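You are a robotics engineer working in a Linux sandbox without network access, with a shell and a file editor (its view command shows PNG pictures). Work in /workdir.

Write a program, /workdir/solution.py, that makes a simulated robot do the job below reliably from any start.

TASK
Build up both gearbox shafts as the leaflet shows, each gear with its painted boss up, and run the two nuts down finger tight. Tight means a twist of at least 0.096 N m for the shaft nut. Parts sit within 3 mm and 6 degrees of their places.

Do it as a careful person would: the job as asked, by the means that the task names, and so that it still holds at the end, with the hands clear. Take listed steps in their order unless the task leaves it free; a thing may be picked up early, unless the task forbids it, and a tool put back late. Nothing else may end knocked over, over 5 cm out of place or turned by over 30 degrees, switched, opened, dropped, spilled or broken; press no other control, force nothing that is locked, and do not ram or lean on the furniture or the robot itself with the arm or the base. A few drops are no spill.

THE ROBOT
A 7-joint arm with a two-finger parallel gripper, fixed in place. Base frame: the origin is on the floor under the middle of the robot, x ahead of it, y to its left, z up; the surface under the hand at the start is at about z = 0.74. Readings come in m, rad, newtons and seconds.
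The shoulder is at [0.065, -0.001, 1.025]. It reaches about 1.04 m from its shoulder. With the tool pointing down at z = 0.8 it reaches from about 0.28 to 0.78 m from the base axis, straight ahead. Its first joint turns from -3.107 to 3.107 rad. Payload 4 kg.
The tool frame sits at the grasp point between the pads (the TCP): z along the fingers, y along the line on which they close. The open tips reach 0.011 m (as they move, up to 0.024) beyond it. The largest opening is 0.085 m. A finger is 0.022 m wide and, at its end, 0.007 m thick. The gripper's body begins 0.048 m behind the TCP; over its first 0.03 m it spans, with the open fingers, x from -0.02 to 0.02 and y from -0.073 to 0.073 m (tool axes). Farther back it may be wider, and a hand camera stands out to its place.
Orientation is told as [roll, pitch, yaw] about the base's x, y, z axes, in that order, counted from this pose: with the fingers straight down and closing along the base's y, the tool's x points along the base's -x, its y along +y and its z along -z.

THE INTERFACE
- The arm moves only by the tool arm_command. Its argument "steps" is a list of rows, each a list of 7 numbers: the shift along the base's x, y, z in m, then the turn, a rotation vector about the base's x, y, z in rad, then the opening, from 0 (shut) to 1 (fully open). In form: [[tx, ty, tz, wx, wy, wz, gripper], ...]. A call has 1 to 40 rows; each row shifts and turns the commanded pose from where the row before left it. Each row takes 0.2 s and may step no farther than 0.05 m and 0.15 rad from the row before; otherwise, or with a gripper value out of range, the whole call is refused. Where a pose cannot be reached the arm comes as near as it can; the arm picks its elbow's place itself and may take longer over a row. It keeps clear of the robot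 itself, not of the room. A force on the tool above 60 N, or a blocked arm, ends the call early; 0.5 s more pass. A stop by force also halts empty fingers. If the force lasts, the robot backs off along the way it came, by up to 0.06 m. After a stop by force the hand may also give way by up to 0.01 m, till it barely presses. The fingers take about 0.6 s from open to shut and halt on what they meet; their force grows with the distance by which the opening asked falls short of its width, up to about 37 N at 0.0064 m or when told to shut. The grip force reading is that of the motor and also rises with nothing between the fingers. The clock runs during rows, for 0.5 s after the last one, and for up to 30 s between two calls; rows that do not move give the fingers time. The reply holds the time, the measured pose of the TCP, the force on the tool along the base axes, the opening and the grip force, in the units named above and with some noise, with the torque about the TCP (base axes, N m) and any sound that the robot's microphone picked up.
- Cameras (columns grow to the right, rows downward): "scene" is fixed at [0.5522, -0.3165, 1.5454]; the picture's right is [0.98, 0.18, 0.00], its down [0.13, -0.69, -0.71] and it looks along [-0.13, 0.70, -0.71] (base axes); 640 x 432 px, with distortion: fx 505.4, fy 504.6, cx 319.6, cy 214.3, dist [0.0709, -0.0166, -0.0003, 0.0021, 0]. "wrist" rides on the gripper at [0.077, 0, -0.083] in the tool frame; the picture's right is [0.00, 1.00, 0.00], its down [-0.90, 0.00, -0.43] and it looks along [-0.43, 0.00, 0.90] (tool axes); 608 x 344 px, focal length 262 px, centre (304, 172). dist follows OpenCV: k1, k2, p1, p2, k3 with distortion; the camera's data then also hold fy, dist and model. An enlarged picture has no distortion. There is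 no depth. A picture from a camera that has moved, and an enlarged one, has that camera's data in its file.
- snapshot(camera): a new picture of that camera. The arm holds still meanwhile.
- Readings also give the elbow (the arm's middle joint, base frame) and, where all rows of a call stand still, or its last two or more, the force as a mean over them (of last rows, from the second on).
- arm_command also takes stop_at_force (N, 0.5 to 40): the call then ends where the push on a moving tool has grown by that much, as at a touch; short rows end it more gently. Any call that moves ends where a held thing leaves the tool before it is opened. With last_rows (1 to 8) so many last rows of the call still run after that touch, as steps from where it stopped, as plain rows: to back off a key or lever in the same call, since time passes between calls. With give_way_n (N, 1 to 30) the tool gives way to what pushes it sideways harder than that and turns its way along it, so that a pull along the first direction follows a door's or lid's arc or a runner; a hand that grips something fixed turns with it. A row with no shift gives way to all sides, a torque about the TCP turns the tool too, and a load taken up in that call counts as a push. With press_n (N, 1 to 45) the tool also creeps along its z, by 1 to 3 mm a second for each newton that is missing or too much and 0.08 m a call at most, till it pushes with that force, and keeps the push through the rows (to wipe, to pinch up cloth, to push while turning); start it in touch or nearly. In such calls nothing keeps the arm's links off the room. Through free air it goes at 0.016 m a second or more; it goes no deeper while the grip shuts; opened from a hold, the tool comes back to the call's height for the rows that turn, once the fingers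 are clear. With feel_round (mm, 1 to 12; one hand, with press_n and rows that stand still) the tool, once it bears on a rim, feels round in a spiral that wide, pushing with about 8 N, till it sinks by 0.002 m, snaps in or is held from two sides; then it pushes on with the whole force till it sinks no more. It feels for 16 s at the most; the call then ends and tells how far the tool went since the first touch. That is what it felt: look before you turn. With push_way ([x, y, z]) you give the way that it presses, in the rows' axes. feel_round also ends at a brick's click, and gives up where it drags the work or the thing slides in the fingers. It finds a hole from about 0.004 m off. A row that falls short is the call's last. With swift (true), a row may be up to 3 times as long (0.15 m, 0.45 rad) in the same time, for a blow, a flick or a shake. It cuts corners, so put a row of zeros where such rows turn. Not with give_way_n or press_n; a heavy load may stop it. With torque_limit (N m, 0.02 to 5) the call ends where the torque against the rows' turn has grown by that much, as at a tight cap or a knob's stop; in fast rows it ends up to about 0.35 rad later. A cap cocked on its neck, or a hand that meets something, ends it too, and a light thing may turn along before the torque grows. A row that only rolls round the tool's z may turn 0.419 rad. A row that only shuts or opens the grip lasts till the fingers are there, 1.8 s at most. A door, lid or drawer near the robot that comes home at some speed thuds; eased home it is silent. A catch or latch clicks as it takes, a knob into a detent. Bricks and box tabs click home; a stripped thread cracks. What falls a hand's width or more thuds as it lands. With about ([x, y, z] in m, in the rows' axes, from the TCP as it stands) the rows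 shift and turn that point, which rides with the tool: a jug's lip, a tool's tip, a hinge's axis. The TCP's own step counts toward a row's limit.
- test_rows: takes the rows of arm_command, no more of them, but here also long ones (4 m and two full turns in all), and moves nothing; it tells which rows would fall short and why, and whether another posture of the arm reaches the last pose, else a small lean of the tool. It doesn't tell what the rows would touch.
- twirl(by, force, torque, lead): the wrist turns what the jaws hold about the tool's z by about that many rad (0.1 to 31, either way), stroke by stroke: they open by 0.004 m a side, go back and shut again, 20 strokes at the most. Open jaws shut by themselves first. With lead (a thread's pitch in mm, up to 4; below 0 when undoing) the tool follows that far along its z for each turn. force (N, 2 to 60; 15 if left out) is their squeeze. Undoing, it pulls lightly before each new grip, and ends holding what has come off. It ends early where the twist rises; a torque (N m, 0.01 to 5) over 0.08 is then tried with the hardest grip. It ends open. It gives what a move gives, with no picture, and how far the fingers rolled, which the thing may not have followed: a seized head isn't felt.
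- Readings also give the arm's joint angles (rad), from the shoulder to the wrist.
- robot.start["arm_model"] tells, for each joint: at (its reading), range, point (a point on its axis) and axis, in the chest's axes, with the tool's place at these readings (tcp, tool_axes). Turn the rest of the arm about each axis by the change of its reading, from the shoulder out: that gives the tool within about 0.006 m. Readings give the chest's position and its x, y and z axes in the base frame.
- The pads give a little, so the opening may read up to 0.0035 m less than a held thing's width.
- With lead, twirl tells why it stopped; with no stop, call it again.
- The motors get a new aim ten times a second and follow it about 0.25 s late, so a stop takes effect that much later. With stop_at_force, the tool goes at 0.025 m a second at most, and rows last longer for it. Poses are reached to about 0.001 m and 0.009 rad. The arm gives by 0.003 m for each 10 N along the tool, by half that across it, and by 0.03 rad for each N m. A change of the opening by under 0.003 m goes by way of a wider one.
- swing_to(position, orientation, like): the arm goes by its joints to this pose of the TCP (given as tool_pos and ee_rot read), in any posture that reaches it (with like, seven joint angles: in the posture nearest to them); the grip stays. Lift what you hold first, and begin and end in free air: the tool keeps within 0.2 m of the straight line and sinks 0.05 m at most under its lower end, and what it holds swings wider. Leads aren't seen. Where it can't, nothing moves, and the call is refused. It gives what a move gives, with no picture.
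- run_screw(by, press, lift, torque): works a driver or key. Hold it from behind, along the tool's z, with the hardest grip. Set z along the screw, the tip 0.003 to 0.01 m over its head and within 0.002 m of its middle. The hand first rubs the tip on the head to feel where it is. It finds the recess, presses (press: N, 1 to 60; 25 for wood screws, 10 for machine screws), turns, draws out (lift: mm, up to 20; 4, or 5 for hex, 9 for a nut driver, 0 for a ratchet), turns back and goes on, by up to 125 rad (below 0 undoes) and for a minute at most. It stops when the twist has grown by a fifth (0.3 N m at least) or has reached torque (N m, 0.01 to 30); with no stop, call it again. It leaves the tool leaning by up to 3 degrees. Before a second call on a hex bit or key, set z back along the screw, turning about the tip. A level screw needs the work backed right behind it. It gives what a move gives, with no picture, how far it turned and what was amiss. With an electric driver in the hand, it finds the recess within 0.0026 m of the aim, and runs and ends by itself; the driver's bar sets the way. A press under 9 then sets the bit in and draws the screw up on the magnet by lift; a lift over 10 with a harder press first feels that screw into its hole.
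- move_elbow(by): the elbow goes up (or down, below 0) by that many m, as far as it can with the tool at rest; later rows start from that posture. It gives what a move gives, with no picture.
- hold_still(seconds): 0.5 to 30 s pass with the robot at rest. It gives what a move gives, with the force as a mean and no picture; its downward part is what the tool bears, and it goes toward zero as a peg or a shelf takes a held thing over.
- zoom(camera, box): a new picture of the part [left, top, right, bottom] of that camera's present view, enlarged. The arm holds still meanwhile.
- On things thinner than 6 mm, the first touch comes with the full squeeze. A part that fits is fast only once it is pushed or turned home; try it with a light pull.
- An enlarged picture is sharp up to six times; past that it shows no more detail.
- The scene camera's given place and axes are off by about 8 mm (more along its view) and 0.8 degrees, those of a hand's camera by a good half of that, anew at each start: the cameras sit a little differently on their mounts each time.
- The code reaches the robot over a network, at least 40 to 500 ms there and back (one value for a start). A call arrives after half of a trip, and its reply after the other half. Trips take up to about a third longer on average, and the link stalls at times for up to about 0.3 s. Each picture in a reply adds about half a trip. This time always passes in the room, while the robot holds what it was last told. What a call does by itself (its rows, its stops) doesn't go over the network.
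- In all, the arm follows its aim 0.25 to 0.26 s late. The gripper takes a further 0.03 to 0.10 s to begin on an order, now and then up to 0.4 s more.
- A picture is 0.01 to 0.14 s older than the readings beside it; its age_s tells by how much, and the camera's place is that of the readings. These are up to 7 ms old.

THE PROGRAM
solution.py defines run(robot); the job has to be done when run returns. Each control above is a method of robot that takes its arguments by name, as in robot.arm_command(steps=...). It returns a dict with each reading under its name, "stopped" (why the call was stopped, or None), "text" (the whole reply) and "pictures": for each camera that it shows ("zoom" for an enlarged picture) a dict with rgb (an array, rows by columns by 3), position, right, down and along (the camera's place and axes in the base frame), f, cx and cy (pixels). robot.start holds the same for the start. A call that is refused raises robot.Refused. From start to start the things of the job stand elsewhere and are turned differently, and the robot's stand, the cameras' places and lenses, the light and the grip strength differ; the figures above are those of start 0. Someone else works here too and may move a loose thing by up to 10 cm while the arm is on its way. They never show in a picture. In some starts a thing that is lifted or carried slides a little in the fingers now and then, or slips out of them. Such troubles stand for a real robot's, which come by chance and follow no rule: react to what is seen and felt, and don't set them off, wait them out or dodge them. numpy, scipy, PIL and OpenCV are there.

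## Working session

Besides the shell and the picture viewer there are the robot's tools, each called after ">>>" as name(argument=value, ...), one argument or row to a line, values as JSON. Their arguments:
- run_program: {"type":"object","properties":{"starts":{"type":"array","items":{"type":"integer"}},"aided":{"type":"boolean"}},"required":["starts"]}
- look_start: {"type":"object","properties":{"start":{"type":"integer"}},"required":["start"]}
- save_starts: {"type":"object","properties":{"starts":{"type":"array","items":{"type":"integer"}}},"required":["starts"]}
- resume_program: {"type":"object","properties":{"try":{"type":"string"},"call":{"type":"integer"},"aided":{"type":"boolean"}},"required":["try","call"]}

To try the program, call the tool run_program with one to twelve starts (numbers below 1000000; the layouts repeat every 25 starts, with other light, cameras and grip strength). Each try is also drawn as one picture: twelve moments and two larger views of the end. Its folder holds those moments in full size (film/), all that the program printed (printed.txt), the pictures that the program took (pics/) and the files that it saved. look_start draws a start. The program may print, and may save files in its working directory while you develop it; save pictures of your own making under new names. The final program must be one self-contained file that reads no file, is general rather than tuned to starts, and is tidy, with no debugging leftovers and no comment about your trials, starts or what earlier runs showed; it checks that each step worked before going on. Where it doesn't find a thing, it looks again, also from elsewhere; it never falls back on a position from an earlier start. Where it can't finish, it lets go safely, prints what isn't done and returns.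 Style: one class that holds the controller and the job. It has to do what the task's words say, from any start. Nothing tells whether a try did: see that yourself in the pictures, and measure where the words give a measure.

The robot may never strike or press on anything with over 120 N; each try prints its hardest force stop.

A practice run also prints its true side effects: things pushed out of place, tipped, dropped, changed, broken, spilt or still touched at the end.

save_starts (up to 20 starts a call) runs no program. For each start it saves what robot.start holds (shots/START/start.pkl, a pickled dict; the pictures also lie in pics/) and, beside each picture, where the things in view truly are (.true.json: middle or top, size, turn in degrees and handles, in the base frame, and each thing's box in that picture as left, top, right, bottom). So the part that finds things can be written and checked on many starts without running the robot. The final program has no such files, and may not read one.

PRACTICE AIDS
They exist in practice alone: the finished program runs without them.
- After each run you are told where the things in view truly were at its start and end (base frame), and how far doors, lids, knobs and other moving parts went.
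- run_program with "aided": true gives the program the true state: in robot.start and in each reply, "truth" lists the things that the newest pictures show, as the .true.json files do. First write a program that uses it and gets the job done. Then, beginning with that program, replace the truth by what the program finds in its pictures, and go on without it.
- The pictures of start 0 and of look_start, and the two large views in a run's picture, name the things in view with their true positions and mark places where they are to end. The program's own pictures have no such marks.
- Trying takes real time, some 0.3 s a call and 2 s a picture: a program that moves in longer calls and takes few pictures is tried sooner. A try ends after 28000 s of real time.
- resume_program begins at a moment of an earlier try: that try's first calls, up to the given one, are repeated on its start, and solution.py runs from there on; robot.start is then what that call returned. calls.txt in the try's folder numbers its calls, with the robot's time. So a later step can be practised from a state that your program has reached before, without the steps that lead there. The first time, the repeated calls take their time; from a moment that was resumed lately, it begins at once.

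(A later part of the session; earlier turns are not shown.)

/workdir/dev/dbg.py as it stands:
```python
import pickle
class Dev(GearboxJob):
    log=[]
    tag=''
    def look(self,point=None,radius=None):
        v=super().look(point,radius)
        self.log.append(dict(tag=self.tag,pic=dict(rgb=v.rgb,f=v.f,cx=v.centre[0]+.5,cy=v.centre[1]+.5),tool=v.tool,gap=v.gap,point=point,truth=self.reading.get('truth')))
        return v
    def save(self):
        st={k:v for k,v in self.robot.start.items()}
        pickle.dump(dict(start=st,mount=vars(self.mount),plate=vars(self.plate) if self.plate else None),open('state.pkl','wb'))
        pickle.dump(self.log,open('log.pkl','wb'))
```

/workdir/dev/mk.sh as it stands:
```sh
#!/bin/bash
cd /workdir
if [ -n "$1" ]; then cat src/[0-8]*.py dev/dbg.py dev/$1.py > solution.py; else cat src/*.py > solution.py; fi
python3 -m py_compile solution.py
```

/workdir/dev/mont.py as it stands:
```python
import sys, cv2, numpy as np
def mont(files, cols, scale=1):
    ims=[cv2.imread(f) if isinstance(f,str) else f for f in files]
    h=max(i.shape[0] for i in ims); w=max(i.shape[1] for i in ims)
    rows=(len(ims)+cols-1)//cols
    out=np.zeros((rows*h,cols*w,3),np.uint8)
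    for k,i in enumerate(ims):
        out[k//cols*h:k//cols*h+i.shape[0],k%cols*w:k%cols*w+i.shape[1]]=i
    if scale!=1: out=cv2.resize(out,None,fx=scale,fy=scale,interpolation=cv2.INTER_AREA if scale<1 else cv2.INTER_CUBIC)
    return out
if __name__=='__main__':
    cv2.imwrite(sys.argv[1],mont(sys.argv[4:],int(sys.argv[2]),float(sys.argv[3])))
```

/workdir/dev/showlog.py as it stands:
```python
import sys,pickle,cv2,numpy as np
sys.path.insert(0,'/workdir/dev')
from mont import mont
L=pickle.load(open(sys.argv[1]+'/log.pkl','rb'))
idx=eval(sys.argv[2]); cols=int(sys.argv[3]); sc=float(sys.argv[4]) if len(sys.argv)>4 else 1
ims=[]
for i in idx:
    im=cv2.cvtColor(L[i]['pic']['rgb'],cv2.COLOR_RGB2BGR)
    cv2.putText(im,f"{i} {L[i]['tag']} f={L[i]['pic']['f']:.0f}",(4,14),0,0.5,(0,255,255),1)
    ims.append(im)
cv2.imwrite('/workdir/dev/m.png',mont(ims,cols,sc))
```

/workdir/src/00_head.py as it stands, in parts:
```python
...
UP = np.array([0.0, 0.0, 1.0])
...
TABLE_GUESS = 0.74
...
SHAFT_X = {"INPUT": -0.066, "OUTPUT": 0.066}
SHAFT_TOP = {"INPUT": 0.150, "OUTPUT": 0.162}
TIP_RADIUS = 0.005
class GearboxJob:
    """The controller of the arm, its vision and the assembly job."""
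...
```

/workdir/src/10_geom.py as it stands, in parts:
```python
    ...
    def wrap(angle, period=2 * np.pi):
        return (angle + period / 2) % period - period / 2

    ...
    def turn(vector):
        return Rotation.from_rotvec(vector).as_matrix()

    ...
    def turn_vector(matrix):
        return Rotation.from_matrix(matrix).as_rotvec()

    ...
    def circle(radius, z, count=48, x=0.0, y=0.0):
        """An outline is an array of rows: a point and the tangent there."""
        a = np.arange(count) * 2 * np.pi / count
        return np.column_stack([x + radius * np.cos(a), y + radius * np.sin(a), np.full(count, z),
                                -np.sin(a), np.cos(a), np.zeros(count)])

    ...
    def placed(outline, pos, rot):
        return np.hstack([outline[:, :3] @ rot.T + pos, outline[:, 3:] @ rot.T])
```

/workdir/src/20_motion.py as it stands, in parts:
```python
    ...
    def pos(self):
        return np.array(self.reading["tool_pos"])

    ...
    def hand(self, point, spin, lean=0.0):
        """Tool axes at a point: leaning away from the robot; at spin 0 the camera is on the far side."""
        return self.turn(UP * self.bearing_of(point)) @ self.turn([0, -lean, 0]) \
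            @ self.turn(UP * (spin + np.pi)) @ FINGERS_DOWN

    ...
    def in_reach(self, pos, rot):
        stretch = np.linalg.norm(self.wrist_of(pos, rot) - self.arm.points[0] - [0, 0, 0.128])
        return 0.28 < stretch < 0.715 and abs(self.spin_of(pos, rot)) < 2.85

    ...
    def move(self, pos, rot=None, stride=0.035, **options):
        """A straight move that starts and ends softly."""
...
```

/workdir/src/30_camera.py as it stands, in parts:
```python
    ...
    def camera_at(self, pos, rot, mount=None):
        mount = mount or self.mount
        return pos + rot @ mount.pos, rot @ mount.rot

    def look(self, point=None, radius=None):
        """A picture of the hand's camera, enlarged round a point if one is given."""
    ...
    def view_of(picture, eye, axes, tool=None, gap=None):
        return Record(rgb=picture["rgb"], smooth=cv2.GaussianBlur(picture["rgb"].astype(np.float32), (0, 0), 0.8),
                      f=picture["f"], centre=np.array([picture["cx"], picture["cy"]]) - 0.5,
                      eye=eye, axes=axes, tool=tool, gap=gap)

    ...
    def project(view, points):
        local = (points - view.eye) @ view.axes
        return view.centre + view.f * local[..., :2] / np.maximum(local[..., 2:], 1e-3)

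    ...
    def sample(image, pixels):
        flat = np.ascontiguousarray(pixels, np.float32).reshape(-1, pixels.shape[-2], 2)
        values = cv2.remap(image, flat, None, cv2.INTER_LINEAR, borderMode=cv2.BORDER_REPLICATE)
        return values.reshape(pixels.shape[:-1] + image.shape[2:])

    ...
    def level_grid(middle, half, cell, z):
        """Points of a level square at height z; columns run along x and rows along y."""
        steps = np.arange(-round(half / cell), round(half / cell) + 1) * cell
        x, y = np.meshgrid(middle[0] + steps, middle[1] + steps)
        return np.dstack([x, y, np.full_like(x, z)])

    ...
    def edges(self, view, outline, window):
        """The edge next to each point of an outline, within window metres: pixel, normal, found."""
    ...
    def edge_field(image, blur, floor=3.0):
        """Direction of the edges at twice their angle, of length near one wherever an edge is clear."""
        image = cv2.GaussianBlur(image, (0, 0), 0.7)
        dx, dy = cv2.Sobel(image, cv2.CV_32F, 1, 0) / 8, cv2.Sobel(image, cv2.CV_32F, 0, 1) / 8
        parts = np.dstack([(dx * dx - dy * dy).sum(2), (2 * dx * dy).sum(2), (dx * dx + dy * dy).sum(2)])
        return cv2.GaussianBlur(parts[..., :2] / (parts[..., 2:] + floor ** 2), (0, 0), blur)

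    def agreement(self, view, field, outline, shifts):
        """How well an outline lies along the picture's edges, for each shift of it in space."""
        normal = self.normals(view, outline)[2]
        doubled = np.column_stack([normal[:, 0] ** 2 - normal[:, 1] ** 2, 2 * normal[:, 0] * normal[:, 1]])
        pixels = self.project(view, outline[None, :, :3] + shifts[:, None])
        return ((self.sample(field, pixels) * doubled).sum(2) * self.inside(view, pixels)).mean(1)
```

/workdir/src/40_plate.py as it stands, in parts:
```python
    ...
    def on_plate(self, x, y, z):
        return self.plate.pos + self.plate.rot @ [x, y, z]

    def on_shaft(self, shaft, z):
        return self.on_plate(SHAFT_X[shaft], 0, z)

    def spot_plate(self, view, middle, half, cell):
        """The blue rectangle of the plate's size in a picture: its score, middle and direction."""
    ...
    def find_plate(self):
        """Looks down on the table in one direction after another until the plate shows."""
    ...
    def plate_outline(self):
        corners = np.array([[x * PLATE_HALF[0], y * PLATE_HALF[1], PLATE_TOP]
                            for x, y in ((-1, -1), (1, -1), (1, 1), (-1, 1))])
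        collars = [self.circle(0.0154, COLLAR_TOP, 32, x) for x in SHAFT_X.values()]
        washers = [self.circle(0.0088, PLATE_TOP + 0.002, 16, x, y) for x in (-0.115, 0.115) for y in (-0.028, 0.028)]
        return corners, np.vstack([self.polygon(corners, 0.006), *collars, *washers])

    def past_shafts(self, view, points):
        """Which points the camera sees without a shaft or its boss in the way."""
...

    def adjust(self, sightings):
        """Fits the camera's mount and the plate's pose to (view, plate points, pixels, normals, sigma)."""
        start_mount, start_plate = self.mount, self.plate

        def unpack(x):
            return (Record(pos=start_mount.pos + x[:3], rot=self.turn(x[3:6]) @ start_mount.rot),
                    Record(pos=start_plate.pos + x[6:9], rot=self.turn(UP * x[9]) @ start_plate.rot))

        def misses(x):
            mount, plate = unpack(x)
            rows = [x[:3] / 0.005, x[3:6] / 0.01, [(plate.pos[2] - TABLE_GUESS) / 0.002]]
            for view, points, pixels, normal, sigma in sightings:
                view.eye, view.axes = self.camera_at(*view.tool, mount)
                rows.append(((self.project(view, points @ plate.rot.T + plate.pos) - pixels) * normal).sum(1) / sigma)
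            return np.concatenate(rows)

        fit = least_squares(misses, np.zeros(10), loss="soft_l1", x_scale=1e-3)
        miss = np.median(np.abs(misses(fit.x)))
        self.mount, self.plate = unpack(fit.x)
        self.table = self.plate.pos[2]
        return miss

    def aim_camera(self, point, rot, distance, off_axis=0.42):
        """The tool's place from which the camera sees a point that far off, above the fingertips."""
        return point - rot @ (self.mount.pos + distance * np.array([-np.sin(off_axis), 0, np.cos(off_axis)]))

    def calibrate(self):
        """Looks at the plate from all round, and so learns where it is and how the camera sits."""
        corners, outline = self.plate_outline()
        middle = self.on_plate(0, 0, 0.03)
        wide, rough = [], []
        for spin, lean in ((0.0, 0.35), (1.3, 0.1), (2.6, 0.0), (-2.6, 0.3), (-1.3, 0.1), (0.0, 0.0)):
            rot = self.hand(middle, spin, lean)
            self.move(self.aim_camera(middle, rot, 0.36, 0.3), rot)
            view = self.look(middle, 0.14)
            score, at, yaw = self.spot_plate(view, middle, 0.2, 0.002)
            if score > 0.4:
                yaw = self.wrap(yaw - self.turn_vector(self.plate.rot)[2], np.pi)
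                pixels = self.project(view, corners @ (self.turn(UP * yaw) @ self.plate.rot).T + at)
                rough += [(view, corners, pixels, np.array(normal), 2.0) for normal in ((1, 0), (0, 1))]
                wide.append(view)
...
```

View /workdir/dev/m.png

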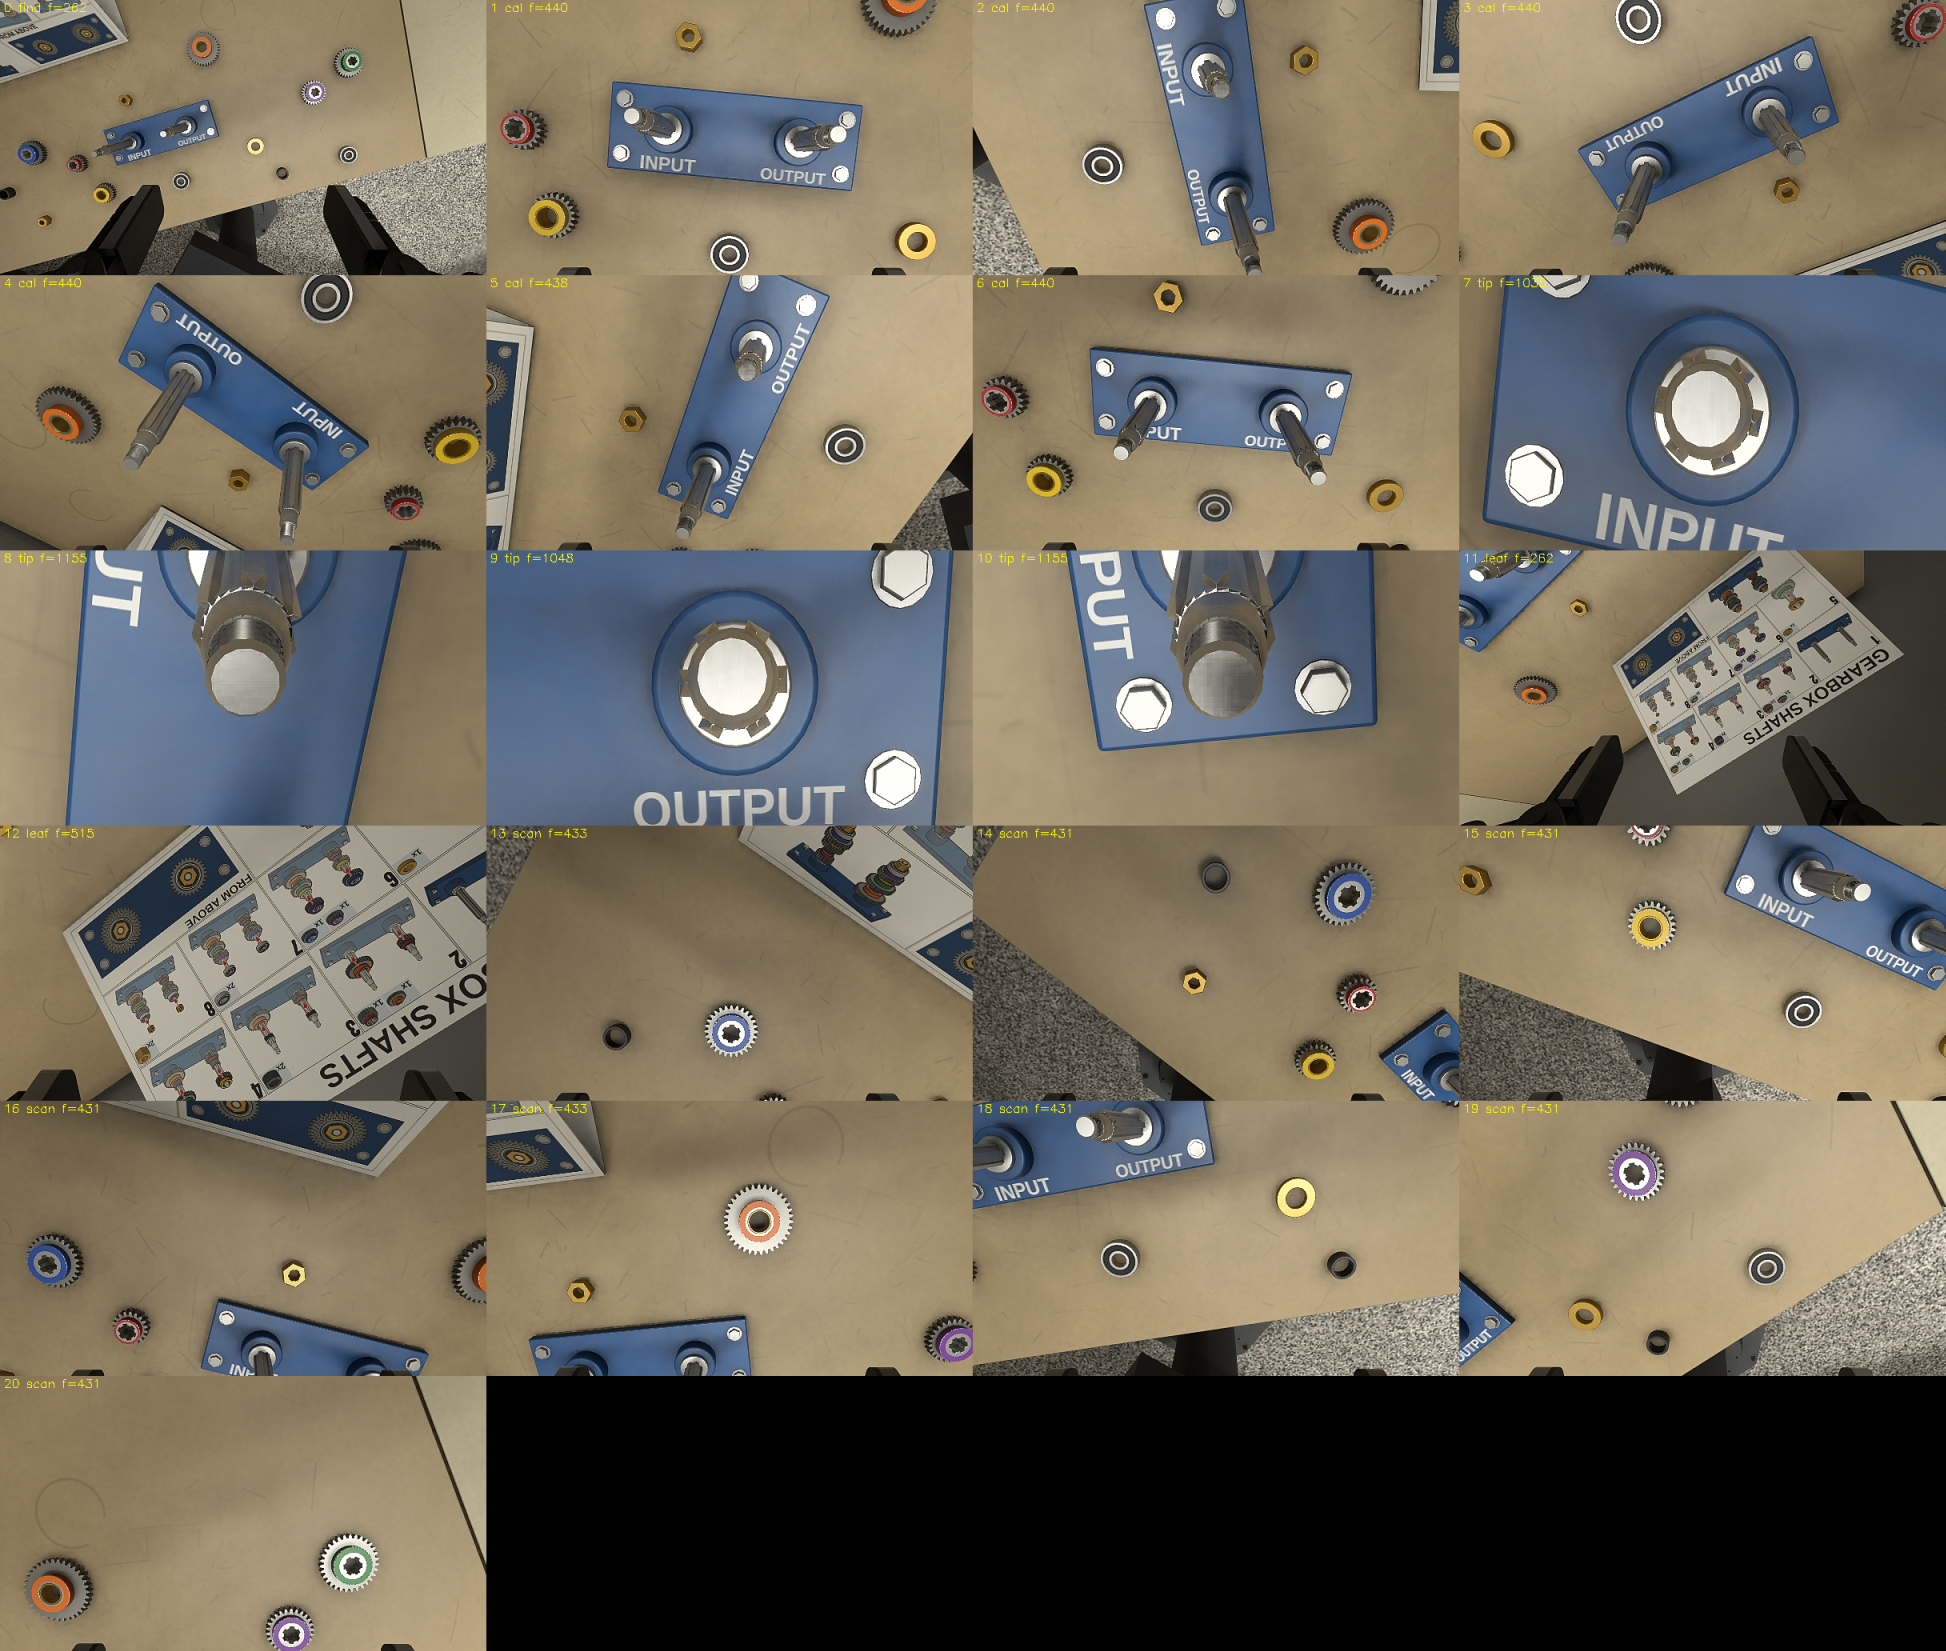

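```bash
cd /workdir; python3 - <<'E'
s=open('src/40_plate.py').read()
a=s.index('    def adjust(')
s=s[:a]+'''    def adjust(self, sightings):
        """Fits the camera's mount and the plate's pose to (view, plate points, pixels, normals, sigma)."""
        start_mount, start_plate = self.mount, self.plate

        def unpack(x):
            return (Record(pos=start_mount.pos + x[:3], rot=self.turn(x[3:6]) @ start_mount.rot),
                    Record(pos=start_plate.pos + x[6:9], rot=self.turn(UP * x[9]) @ start_plate.rot))

        def misses(x):
            mount, plate = unpack(x)
            rows = [x[:3] / 0.005, x[3:6] / 0.01, np.full(100, (plate.pos[2] - TABLE_GUESS) / 0.0005)]
            for view, points, pixels, normal, sigma in sightings:
                view.eye, view.axes = self.camera_at(*view.tool, mount)
                rows.append(((self.project(view, points @ plate.rot.T + plate.pos) - pixels) * normal).sum(1) / sigma)
            return np.concatenate(rows)

        fit = least_squares(misses, np.zeros(10), loss="soft_l1", x_scale=1e-3)
        miss = np.median(np.abs(misses(fit.x)[106:]))
        self.mount, self.plate = unpack(fit.x)
        self.table = self.plate.pos[2]
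        return miss

    def aim_camera(self, point, rot, distance, off_axis=0.42):
        """The tool's place from which the camera sees a point that far off, above the fingertips."""
        return point - rot @ (self.mount.pos + distance * np.array([-np.sin(off_axis), 0, np.cos(off_axis)]))

    def spot_tip(self, view, shaft):
        """Where the flat end of a shaft shows in a picture, at its known height; None if it does not."""
        tip = self.on_shaft(shaft, SHAFT_TOP[shaft])
        rim = self.circle(TIP_RADIUS, 0, 40)
        shifts = self.level_grid((0, 0), 0.0024, 0.00012, 0).reshape(-1, 3)
        scale = view.f / np.linalg.norm(tip - view.eye)
        score = self.agreement(view, self.edge_field(view.smooth, 0.00008 * scale, 1.5),
                               self.placed(rim, tip, np.eye(3)), shifts)
        if score.max() < 0.3:
            return None
        tip = tip + shifts[score.argmax()]
        for window in (0.0004, 0.0002):
            outline = self.placed(rim, tip, np.eye(3))
            pixels, normal, found = self.edges(view, outline, window)
            fit = least_squares(lambda x: ((self.project(view, outline[:, :3] + [*x, 0]) - pixels) * normal).sum(1)
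                                * found, np.zeros(2), loss="cauchy", x_scale=1e-4)
            tip = tip + [*fit.x, 0]
        print('tip', shaft, score.max().round(2), found.mean(), ((tip - self.on_shaft(shaft, SHAFT_TOP[shaft])) * 1000).round(2))
        return tip

    def spline_phase(self, view, centre, radii):
        """The direction of one of the six dark lobes round a point, and how clear they are."""
        angles = np.arange(180) * np.pi / 90
        ring = np.column_stack([np.cos(angles), np.sin(angles), 0 * angles])
        pixels = self.project(view, centre + np.asarray(radii)[:, None, None] * ring)
        shade = self.sample(view.smooth, pixels).mean(axis=(0, 2))
        lobes = (shade.mean() - shade) @ np.exp(6j * angles) / len(angles)
        return np.angle(lobes) / 6, abs(lobes) / shade.std()

    def calibrate(self):
        """Looks at the plate from all round, and so learns where it is and how the camera sits."""
        corners, outline = self.plate_outline()
        wide, rough, tips = [], [], []
        for x, spin, lean in ((0.05, 0.0, 0.45), (0, 1.3, 0.1), (-0.06, 2.6, 0.0),
                              (0.06, -2.6, 0.4), (0, -1.3, 0.1), (-0.05, 0.0, 0.0)):
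            middle = self.on_plate(0, 0, 0.02)
            rot = self.hand(middle, spin, lean)
            self.move(self.aim_camera(self.on_plate(x, 0, 0.02), rot, 0.36, 0.3), rot)
            view = self.look(middle, 0.14)
            score, at, yaw = self.spot_plate(view, middle, 0.2, 0.0025)
            if score > 0.4:
                yaw = self.wrap(yaw - self.turn_vector(self.plate.rot)[2], np.pi)
                pixels = self.project(view, corners @ (self.turn(UP * yaw) @ self.plate.rot).T + at)
                rough += [(view, corners, pixels, np.array(normal), 0.5) for normal in ((1, 0), (0, 1))]
                wide.append(view)
        if len(wide) < 4:
            raise RuntimeError("the plate could not be seen from enough sides")

        def refine(window):
            sightings = list(tips)
            for view in wide:
                world = self.placed(outline, self.plate.pos, self.plate.rot)
                pixels, normal, found = self.edges(view, world, window)
                found &= self.past_shafts(view, world[:, :3])
                sightings.append((view, outline[found, :3], pixels[found], normal[found], 0.8))
            miss = self.adjust(sightings)
            print(window, miss, self.mount.pos.round(4), self.turn_vector(self.mount.rot).round(4), self.plate.pos.round(4), self.turn_vector(self.plate.rot)[2].round(4))
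            return miss

        self.adjust(rough)
        for window in (0.004, 0.0025, 0.0015):
            refine(window)
        for spin in (0.0, 2.1, -2.1):
            for shaft in SHAFT_X:
                tip = self.on_shaft(shaft, SHAFT_TOP[shaft])
                rot = self.hand(tip, spin)
                self.move(self.aim_camera(tip, rot, 0.14, 0.25), rot)
                view = self.look(tip, 0.015)
                seen = self.spot_tip(view, shaft)
                if seen is not None:
                    point = np.tile([SHAFT_X[shaft], 0, SHAFT_TOP[shaft]], (30, 1))
                    tips.append((view, point, self.project(view, seen), np.tile(np.eye(2), (15, 1)), 2.5))
        if len(tips) < 4:
            raise RuntimeError("the shafts' ends are not where the plate has them")
        for window in (0.0015, 0.001):
            refine(window)
        for shaft in SHAFT_X:
            top = self.on_shaft(shaft, SHAFT_TOP[shaft] - 0.035)
            rot = self.hand(top, 0.0)
            self.move(self.aim_camera(top, rot, 0.26, 0.0), rot)
            view = self.look(top, 0.02)
            tip = self.spot_tip(view, shaft)
            phase, clear = self.spline_phase(view, tip - UP * 0.035, (0.0088, 0.0092, 0.0096))
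            print(shaft, np.degrees(self.wrap(phase - self.turn_vector(self.plate.rot)[2], np.pi / 3)), clear)

'''
open('src/40_plate.py','w').write(s)
E
cat > dev/e4.py <<'E'
def run(robot):
    j=Dev(robot)
    try:
        j.tag='find'; j.find_plate()
        j.tag='cal'; j.calibrate()
        seen=set()
        for t in sorted(robot.start['truth'],key=lambda t:-np.linalg.norm(np.array(t['centre'])-j.plate.pos)):
            if t['name'] in seen: continue
            seen.add(t['name']); j.tag=t['name']
            P=np.array(t['centre'])
            j.move(j.pos*[1,1,0]+UP*0.96)
            for k,(spin,off) in enumerate(((0,0.0),(-2.2,0.55),(2.2,0.55))):
                for lean in np.arange(0,1,0.05):
                    rot=j.hand(P,spin,lean); p=j.aim_camera(P,rot,0.19,off)
                    if j.in_reach(p,rot): break
                if k==0:
                    q=p*[1,1,0]+UP*0.96
                    while not j.in_reach(q,rot): q[:2]*=0.98
                    j.move(q,rot)
                j.move(p,rot); j.look(P,0.7*t['size'][0])
            q=j.pos*[1,1,0]+UP*0.96
            while not j.in_reach(q,j.rot): q[:2]*=0.98
            j.move(q)
    finally:
        j.save()
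E
dev/mk.sh e4
```

```text
(no output)
```

>>> run_program(
  starts=[1],
  aided=true,
)

```text
start 1: the program ran to its end; ended at 373 s after 132 calls; force stops 0; side effects: none; picture: runs/006_start1/film.png
truly, at the start (base frame, m): red marked gear middle [0.227, 0.552, 0.752], turned 128.0 degrees; black spacer sleeve middle [0.07, 0.679, 0.748], turned -169.0 degrees; yellow marked gear middle [0.19, 0.464, 0.751], turned 157.0 degrees; blue marked gear middle [0.198, 0.659, 0.751], turned 13.0 degrees; sealed bearing middle [0.31, 0.311, 0.746], turned 150.0 degrees; orange marked gear middle [0.611, 0.407, 0.752], turned 101.0 degrees; black spacer sleeve middle [0.447, 0.104, 0.748], turned -138.0 degrees; green marked gear middle [0.744, 0.104, 0.752], turned 113.0 degrees; bronze thrust ring middle [0.474, 0.195, 0.745], turned 109.0 degrees; purple marked gear middle [0.648, 0.139, 0.751], turned 17.0 degrees; sealed bearing middle [0.563, -0.011, 0.746], turned -137.0 degrees; shaft nut middle [0.044, 0.571, 0.747], turned -135.0 degrees; shaft nut middle [0.422, 0.513, 0.747], turned 158.0 degrees
truly, at the end (base frame, m): red marked gear middle [0.227, 0.552, 0.752], turned 128.0 degrees; black spacer sleeve middle [0.07, 0.679, 0.748], turned -169.0 degrees; yellow marked gear middle [0.19, 0.464, 0.751], turned 157.0 degrees; blue marked gear middle [0.198, 0.659, 0.751], turned 13.0 degrees; sealed bearing middle [0.31, 0.311, 0.746], turned 150.0 degrees; orange marked gear middle [0.611, 0.407, 0.752], turned 101.0 degrees; black spacer sleeve middle [0.447, 0.104, 0.748], turned -138.0 degrees; green marked gear middle [0.744, 0.104, 0.752], turned 113.0 degrees; bronze thrust ring middle [0.474, 0.195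, 0.745], turned 109.0 degrees; purple marked gear middle [0.648, 0.139, 0.751], turned 17.0 degrees; sealed bearing middle [0.563, -0.011, 0.746], turned -137.0 degrees; shaft nut middle [0.044, 0.571, 0.747], turned -135.0 degrees; shaft nut middle [0.422, 0.513, 0.747], turned 158.0 degrees
0.004 0.6628563198558531 [ 0.0734  0.0009 -0.0789] [-0.3347 -0.3487  1.5491] [0.3929 0.4057 0.74  ] -0.7898
0.0025 0.4704481605710733 [ 0.0754  0.0011 -0.0761] [-0.3408 -0.354   1.5499] [0.393  0.4057 0.74  ] -0.7904
0.0015 0.3972172987196147 [ 0.0765  0.0017 -0.0751] [-0.3428 -0.3578  1.5523] [0.3931 0.4057 0.74  ] -0.7926
tip INPUT 0.84 1.0 [0.91 0.05 0.  ]
tip OUTPUT 0.93 1.0 [1.69 0.08 0.  ]
tip INPUT 0.77 1.0 [-0.77  0.08  0.  ]
tip OUTPUT 0.85 1.0 [-0.    1.29  0.  ]
tip INPUT 0.82 0.975 [-0.31 -1.04  0.  ]
tip OUTPUT 0.89 1.0 [ 0.19 -0.47  0.  ]
0.0015 0.4218713844888013 [ 0.0755  0.0007 -0.0754] [-0.3419 -0.3534  1.5488] [0.3933 0.4057 0.7398] -0.7874
0.001 0.42647797263069437 [ 0.0755  0.0007 -0.0755] [-0.3419 -0.3533  1.5488] [0.3933 0.4057 0.7398] -0.7874
tip INPUT 0.98 1.0 [-0.01  0.    0.  ]
INPUT 0.13180595285134494 0.5614893087105768
tip OUTPUT 0.98 1.0 [ 0.48 -0.37  0.  ]
OUTPUT -0.06119668978924566 0.5802730485528199
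```

```bash
cd /workdir; python3 dev/showlog.py runs/006_start1 "range(13,45)" 6 0.55
```

```text
(no output)
```

View /workdir/dev/m.png

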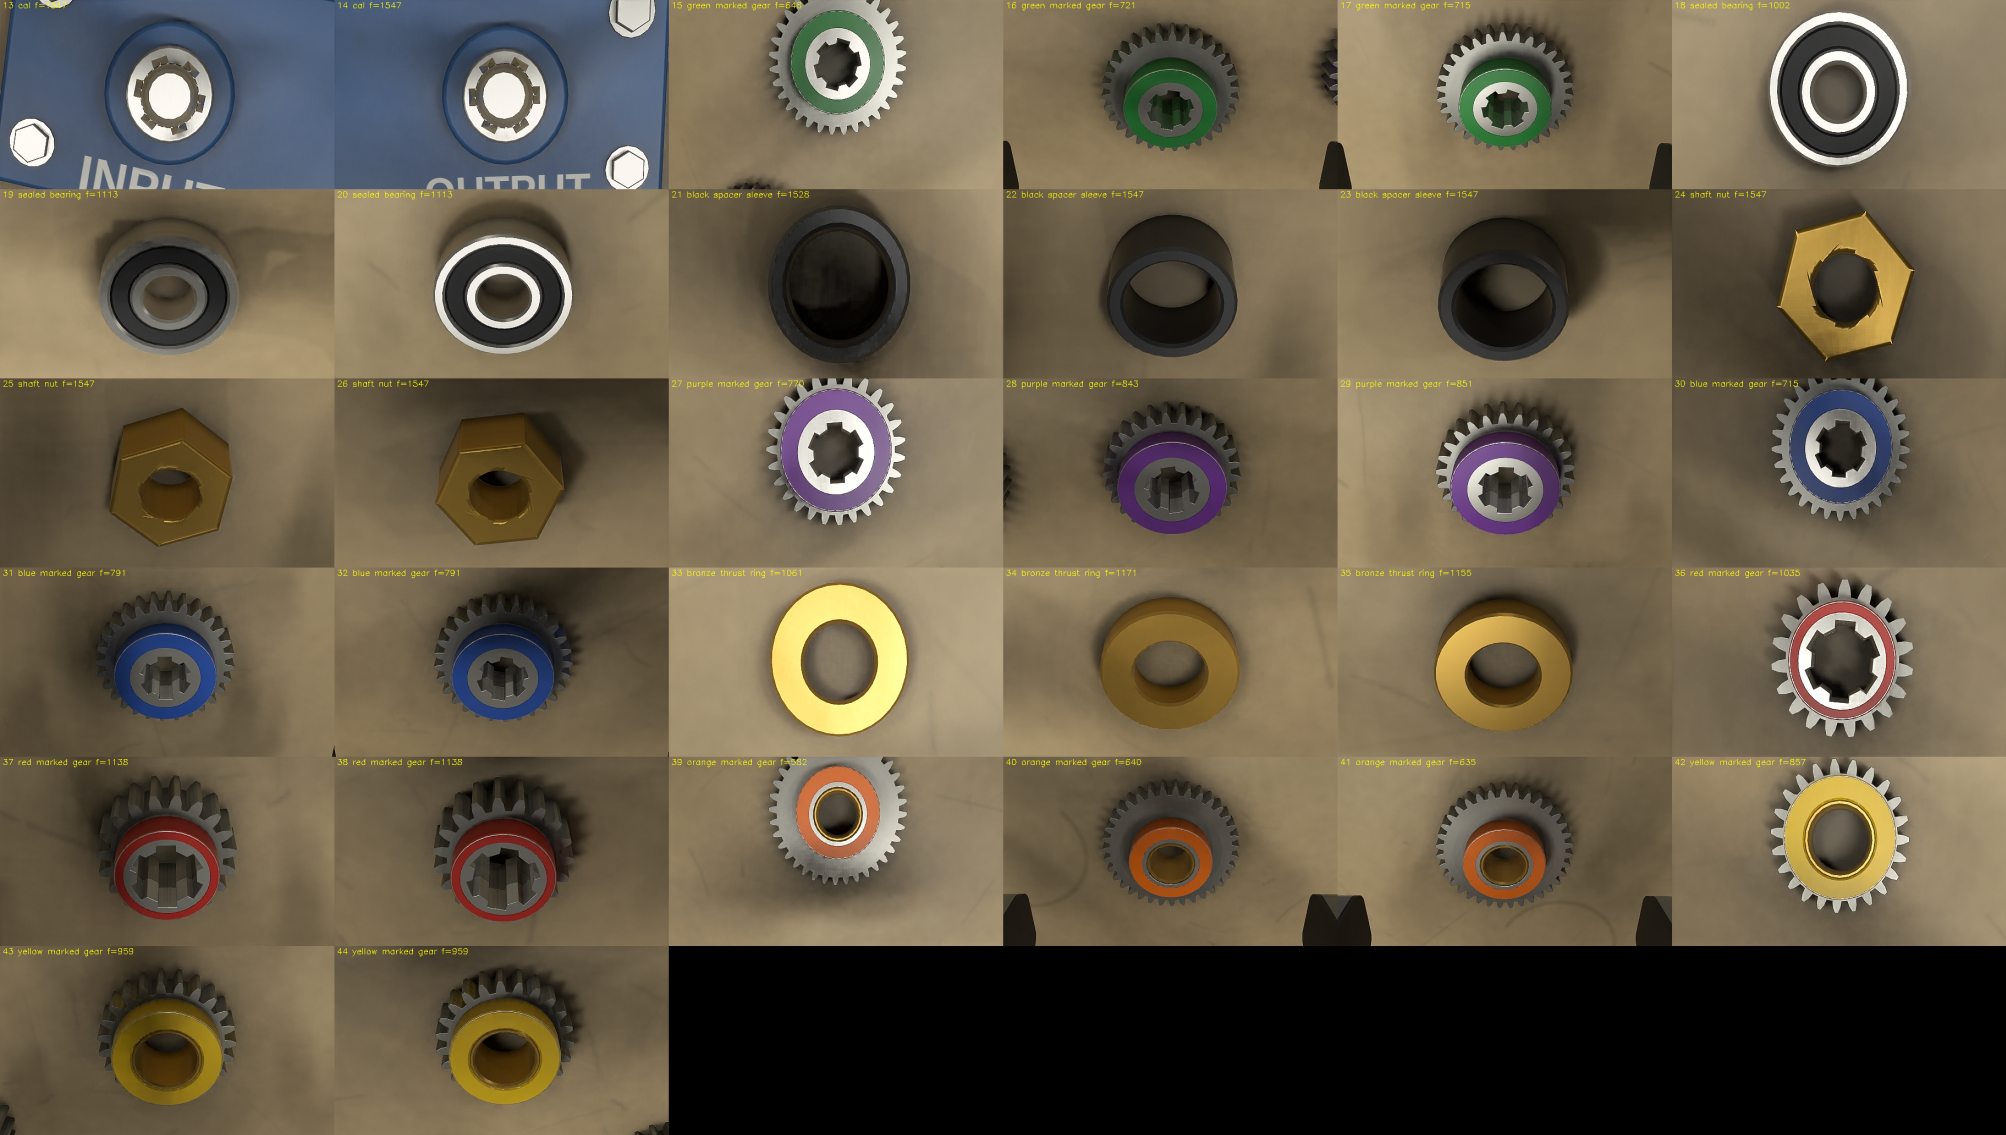

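```bash
cd /workdir; cat > dev/off.py <<'E'
import sys,pickle,glob,types,cv2,numpy as np
src=''.join(open(f).read() for f in sorted(glob.glob('/workdir/src/[0-8]*.py')))
exec(compile(src,'/tmp/sol_src.py','exec')); open('/tmp/sol_src.py','w').write(src)
sys.path.insert(0,'/workdir/dev')
from mont import mont
def load(run):
    run=glob.glob(f'/workdir/runs/{run}*')[0]
    S=pickle.load(open(run+'/state.pkl','rb')); L=pickle.load(open(run+'/log.pkl','rb'))
    j=GearboxJob(types.SimpleNamespace(start=S['start']))
    j.mount=Record(**S['mount'])
    if S['plate']: j.plate=Record(**S['plate']); j.table=j.plate.pos[2]
    for k,v in S.get('extra',{}).items(): setattr(j,k,v)
    V=[]
    for l in L:
        v=j.view_of(l['pic'],*j.camera_at(*l['tool']),l['tool'],l['gap']); v.tag=l['tag']; v.point=l['point']; v.truth=l['truth']; V.append(v)
    return j,V,S
def draw(j,v,pts,im=None,col=(0,0,255),r=1):
    if im is None: im=v.rgb[...,::-1].copy()
    for u in j.project(v,pts[:,:3]):
        if abs(u).max()<5000: cv2.circle(im,(int(u[0]*16),int(u[1]*16)),int(r*16),col,-1,cv2.LINE_AA,4)
    return im
E
cat > dev/geo.py <<'E'
from off import *
from scipy.optimize import minimize
from scipy.signal import find_peaks
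j,V,S=load('006')
T={t['name']:t for t in S['start']['truth']}
ims=[]
for v in V[15:]:
    t=T[v.tag]; h=t['size'][2]; c=np.array([*v.point[:2],0.74+h])
    if 'nut' in v.tag: rmax=0.014
    else: rmax={'gear':0.021,'ring':0.0212,'eeve':0.0145}[v.tag[-4:]]
    if v.tag.startswith('red'): rmax=0.0158
    if v.tag.startswith('yel'): rmax=0.019
    a=np.arange(180)*np.pi/90; ring=np.c_[np.cos(a),np.sin(a),0*a]
    rr=np.arange(0.005,0.024,0.00004)
    def polar(x): return j.sample(v.smooth,j.project(v,c+[x[0],x[1],0]+rr[:,None,None]*ring))
    def cost(x):
        p=polar(x/1000).mean(1); g=np.linalg.norm(np.diff(p,axis=0),axis=1); return -(g[(rr[1:]<rmax)&(rr[1:]>(0.0112 if 'gear' in v.tag else 0))]**2).sum()
    best=min((minimize(cost,[x,y],method='Nelder-Mead',options=dict(initial_simplex=np.array([[x,y],[x+.4,y],[x,y+.4]]),xatol=0.005)) for x in(-.6,.6) for y in(-.6,.6)),key=lambda r:r.fun)
    p=polar(best.x/1000); g=np.linalg.norm(np.diff(p.mean(1),axis=0),axis=1)
    pk,_=find_peaks(g,height=max(0.5,g.max()*0.1),prominence=0.3)
    print(v.tag[:14],best.x.round(2),[(round(rr[k]*1000+.02,2),round(float(g[k]),1)) for k in pk])
    c=c+[*best.x/1000,0]
    if abs(v.axes[:,2]@UP)>0 and len(ims)<99:
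        pass
    v.c=c
out=[]
for v in V[16::3]:
    if 'gear' not in v.tag: continue
    t=T[v.tag]; im=v.rgb[...,::-1].copy(); R=t['size'][0]/2
    for z,col in((0.010,(255,0,0)),(0.012,(0,255,0)),(0.014,(0,0,255)),(0.016,(0,255,255))):
        draw(j,v,j.placed(j.circle(R,0.74+z,120),v.c*[1,1,0],np.eye(3)),im,col,0.6)
    out.append(cv2.resize(im[:,130:480],None,fx=1.8,fy=1.8,interpolation=cv2.INTER_CUBIC))
cv2.imwrite('/workdir/dev/m.png',mont(out,3))
E
cd dev; python3 geo.py | sed 's/np.float64//g'
```

```text
green marked g [-0.22 -0.31] [((8.7), 8.3), ((10.58), 11.0), ((14.54), 20.7), ((20.62), 5.2), ((20.94), 3.4), ((21.26), 8.0)]
green marked g [0.31 0.22] [((8.66), 2.2), ((10.42), 2.9), ((14.54), 3.9), ((20.7), 4.5), ((21.22), 3.1)]
green marked g [-0.03 -0.81] [((8.66), 6.2), ((10.54), 7.7), ((14.58), 11.9), ((20.66), 5.2), ((21.1), 3.9)]
sealed bearing [0.16 0.47] [((8.5), 35.7), ((10.86), 38.2), ((11.5), 10.8), ((12.18), 7.2), ((16.78), 7.6), ((17.46), 10.9), ((18.22), 36.7), ((20.38), 31.6)]
sealed bearing [0.07 0.19] [((7.78), 4.0), ((8.98), 1.2), ((10.38), 1.4), ((11.5), 10.3), ((12.14), 4.7), ((16.78), 4.6), ((17.42), 9.8), ((18.7), 1.8), ((20.86), 1.2)]
sealed bearing [ 0.28 -0.04] [((8.5), 29.5), ((10.86), 31.7), ((18.22), 29.1), ((20.42), 23.5)]
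black spacer s [ 0.37 -0.11] [((9.58), 1.9), ((9.86), 1.3), ((10.42), 2.2), ((11.14), 9.7), ((13.34), 4.7), ((13.98), 7.9)]
black spacer s [0.28 0.  ] [((10.46), 2.2), ((10.82), 1.9), ((11.42), 1.8), ((13.06), 1.2), ((13.94), 7.2), ((21.22), 0.7)]
black spacer s [ 0.43 -0.56] [((10.22), 1.4), ((10.54), 2.8), ((14.06), 7.8)]
shaft nut [ 0.55 -0.51] [((6.42), 9.8), ((7.06), 12.1), ((11.42), 8.0)]
shaft nut [-0.23  0.19] [((6.34), 2.9), ((6.82), 4.2), ((7.22), 2.2), ((11.34), 1.3), ((11.74), 2.1), ((12.18), 1.4), ((13.66), 0.7)]
shaft nut [ 1.02 -0.21] [((6.3), 5.0), ((6.94), 3.2), ((7.3), 1.8), ((11.26), 1.2), ((11.66), 1.3), ((12.34), 1.2)]
purple marked  [0.08 0.26] [((8.78), 9.3), ((10.58), 13.0), ((14.62), 24.8), ((15.02), 2.7), ((20.74), 7.3), ((20.98), 8.6), ((21.34), 12.8), ((22.5), 8.0)]
purple marked  [0.38 0.98] [((8.7), 2.1), ((10.42), 1.9), ((14.58), 4.0), ((20.78), 5.1), ((21.18), 4.3)]
purple marked  [ 0.49 -0.34] [((8.74), 5.8), ((10.5), 7.7), ((14.54), 13.8), ((20.74), 6.4), ((21.06), 5.6)]
blue marked ge [0.4  0.25] [((8.78), 7.1), ((10.54), 9.5), ((14.54), 19.6), ((20.66), 6.4), ((20.94), 5.1), ((21.3), 6.0)]
blue marked ge [0.23 0.98] [((8.78), 1.6), ((10.38), 2.1), ((14.58), 5.5), ((20.74), 5.5), ((21.14), 4.5)]
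blue marked ge [1.05 0.36] [((8.62), 2.3), ((10.46), 2.8), ((14.54), 5.4), ((20.7), 5.0), ((21.14), 4.2)]
bronze thrust  [ 0.37 -0.76] [((11.1), 32.2), ((19.38), 28.5), ((19.98), 6.5)]
bronze thrust  [0.48 0.23] [((11.14), 4.6), ((19.38), 2.0), ((19.78), 1.4)]
bronze thrust  [ 0.35 -1.13] [((10.74), 2.0), ((11.14), 15.9), ((19.38), 12.1), ((19.82), 1.9)]
red marked gea [0.69 0.1 ] [((8.7), 12.7), ((10.5), 15.3), ((12.34), 36.8), ((12.66), 5.8), ((14.7), 26.1), ((14.94), 26.8), ((15.22), 18.4), ((15.98), 9.3), ((19.98), 4.5)]
red marked gea [0.26 1.  ] [((8.66), 3.6), ((10.46), 2.9), ((12.38), 8.9), ((14.74), 9.4), ((15.1), 6.3)]
red marked gea [1.3  0.31] [((8.66), 2.8), ((10.42), 3.4), ((12.38), 8.6), ((14.74), 9.6), ((15.1), 6.9)]
orange marked  [ 0.56 -0.46] [((11.06), 14.8), ((11.74), 17.0), ((12.5), 21.3), ((14.5), 13.9), ((20.9), 4.2), ((21.34), 3.0)]
orange marked  [0.46 0.01] [((10.9), 1.7), ((11.74), 2.3), ((12.42), 5.4), ((13.06), 0.8), ((14.62), 3.6), ((21.06), 3.6)]
orange marked  [ 0.76 -0.91] [((10.94), 2.9), ((11.78), 3.7), ((12.46), 6.9), ((13.22), 0.8), ((14.5), 3.5), ((20.58), 2.7), ((21.02), 4.0)]
yellow marked  [-0.09  0.41] [((11.02), 26.2), ((11.74), 26.3), ((12.1), 9.1), ((12.74), 11.8), ((18.66), 7.5), ((18.9), 12.0), ((19.18), 11.2), ((19.58), 9.8), ((23.5), 3.8)]
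yellow marked  [-0.31  1.43] [((11.1), 3.2), ((11.74), 2.9), ((12.18), 3.1), ((12.78), 2.7), ((18.9), 3.9), ((19.42), 1.7)]
yellow marked  [0.31 0.48] [((10.3), 2.2), ((11.02), 2.8), ((11.7), 3.0), ((12.14), 4.5), ((18.86), 5.0), ((19.34), 2.6)]
```

View /workdir/dev/m.png

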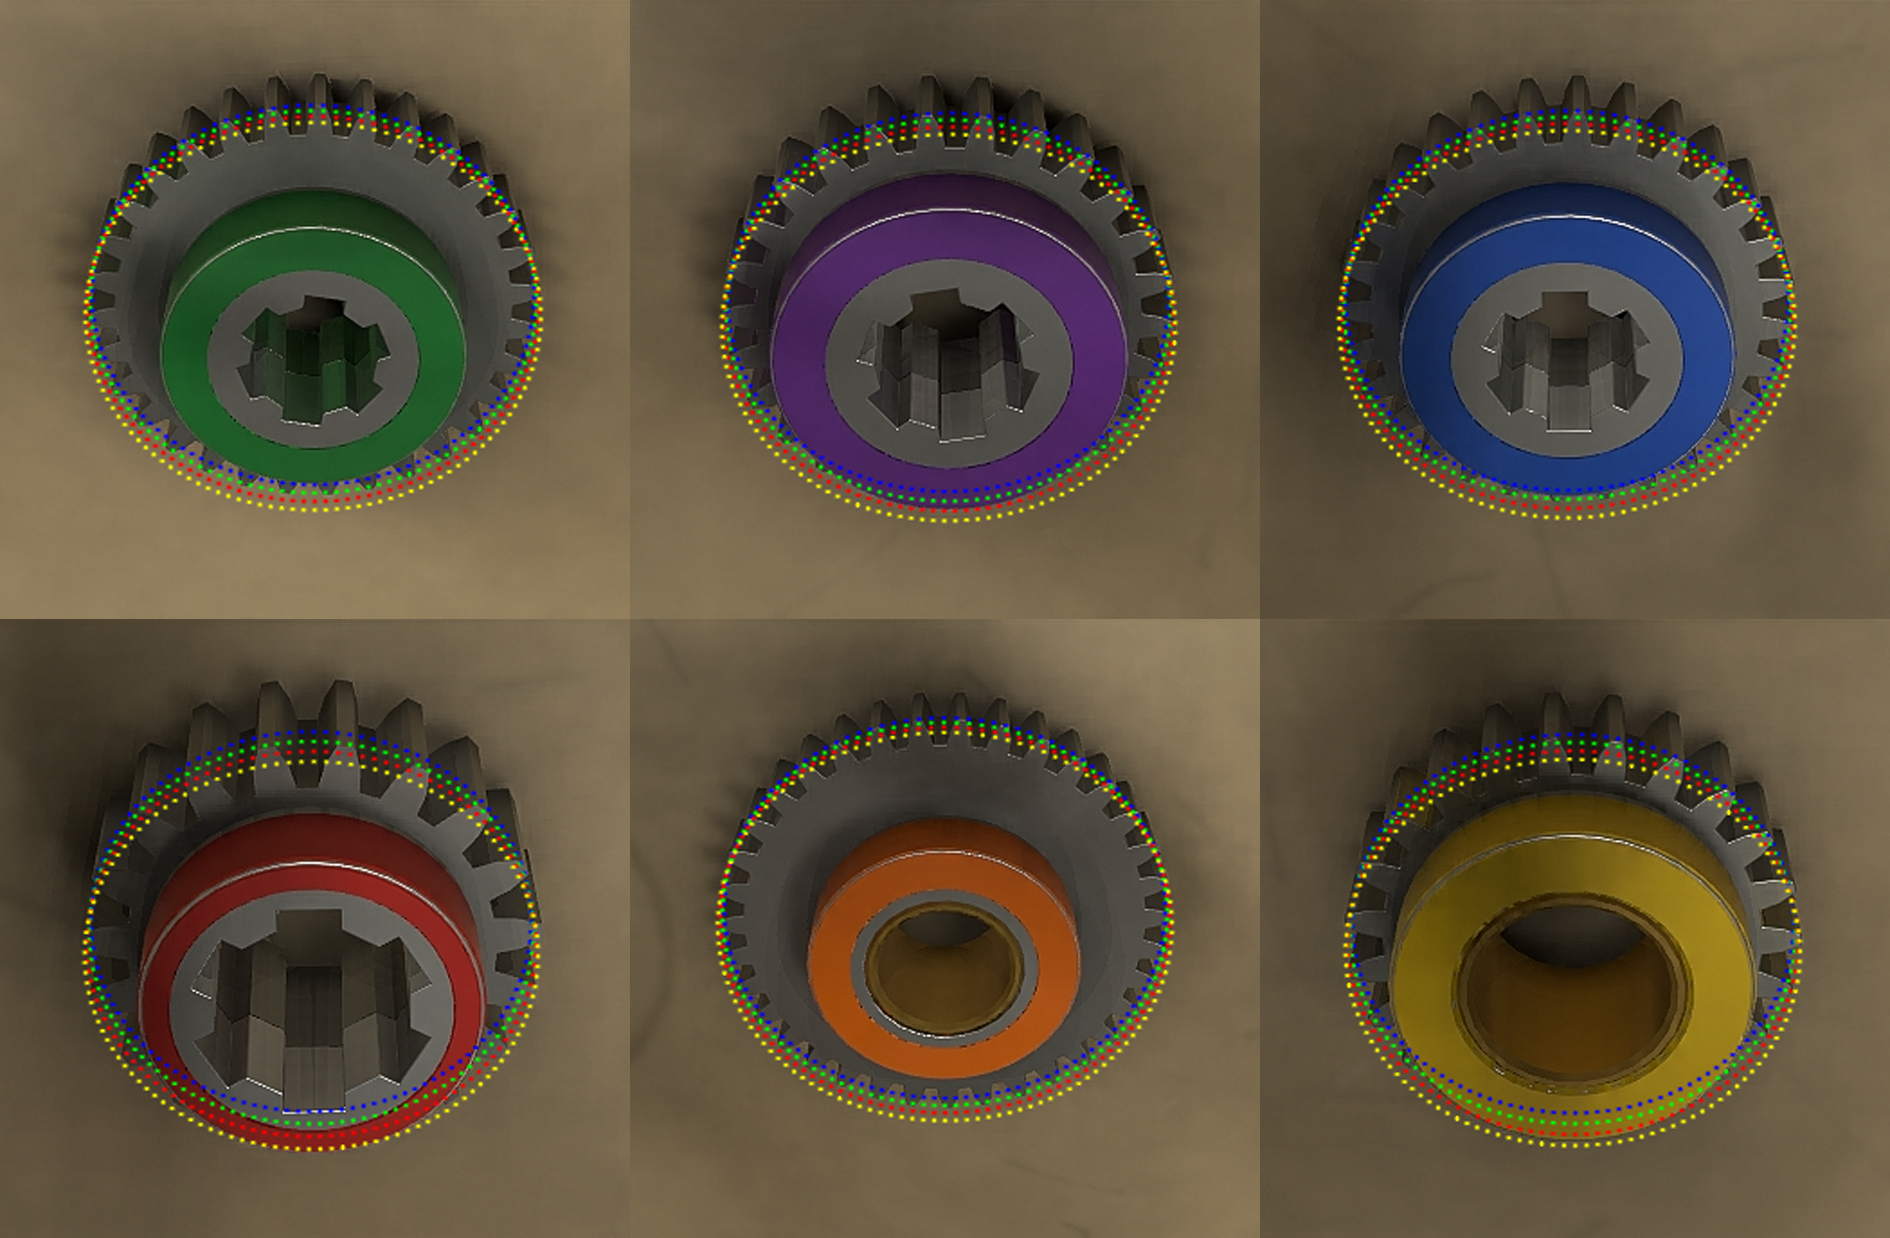

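```bash
cd /workdir; cat > dev/leaf.py <<'E'
from off import *
from scipy.optimize import least_squares
j,V,S=load('005_start1')
v=V[11]
obs=np.array([[1614,665],[1764,551],[1904,655],[1676,794]],float); obs=(obs-[1459.2,550.4])/0.8-0.5
# bottom right, (bottom left hidden above the frame), top left, top right
def corners(x):
    px,py,yaw,w,h,lean=x
    R=j.turn(UP*yaw); up=np.array([0,np.sin(lean),np.cos(lean)])*h
    return np.array([[w/2,0,0],[-w/2,0,0],[-w/2,0,0]+up,[w/2,0,0]+up])@R.T+[px,py,0.74]
cv2.imwrite('/workdir/dev/m.png',mont([cv2.resize(x.rgb[...,::-1],None,fx=1.6,fy=1.6,interpolation=cv2.INTER_CUBIC) for x in (V[11],load('005_start0')[1][11])],2))
E
cd dev; python3 leaf.py
```

```text
(no output)
```

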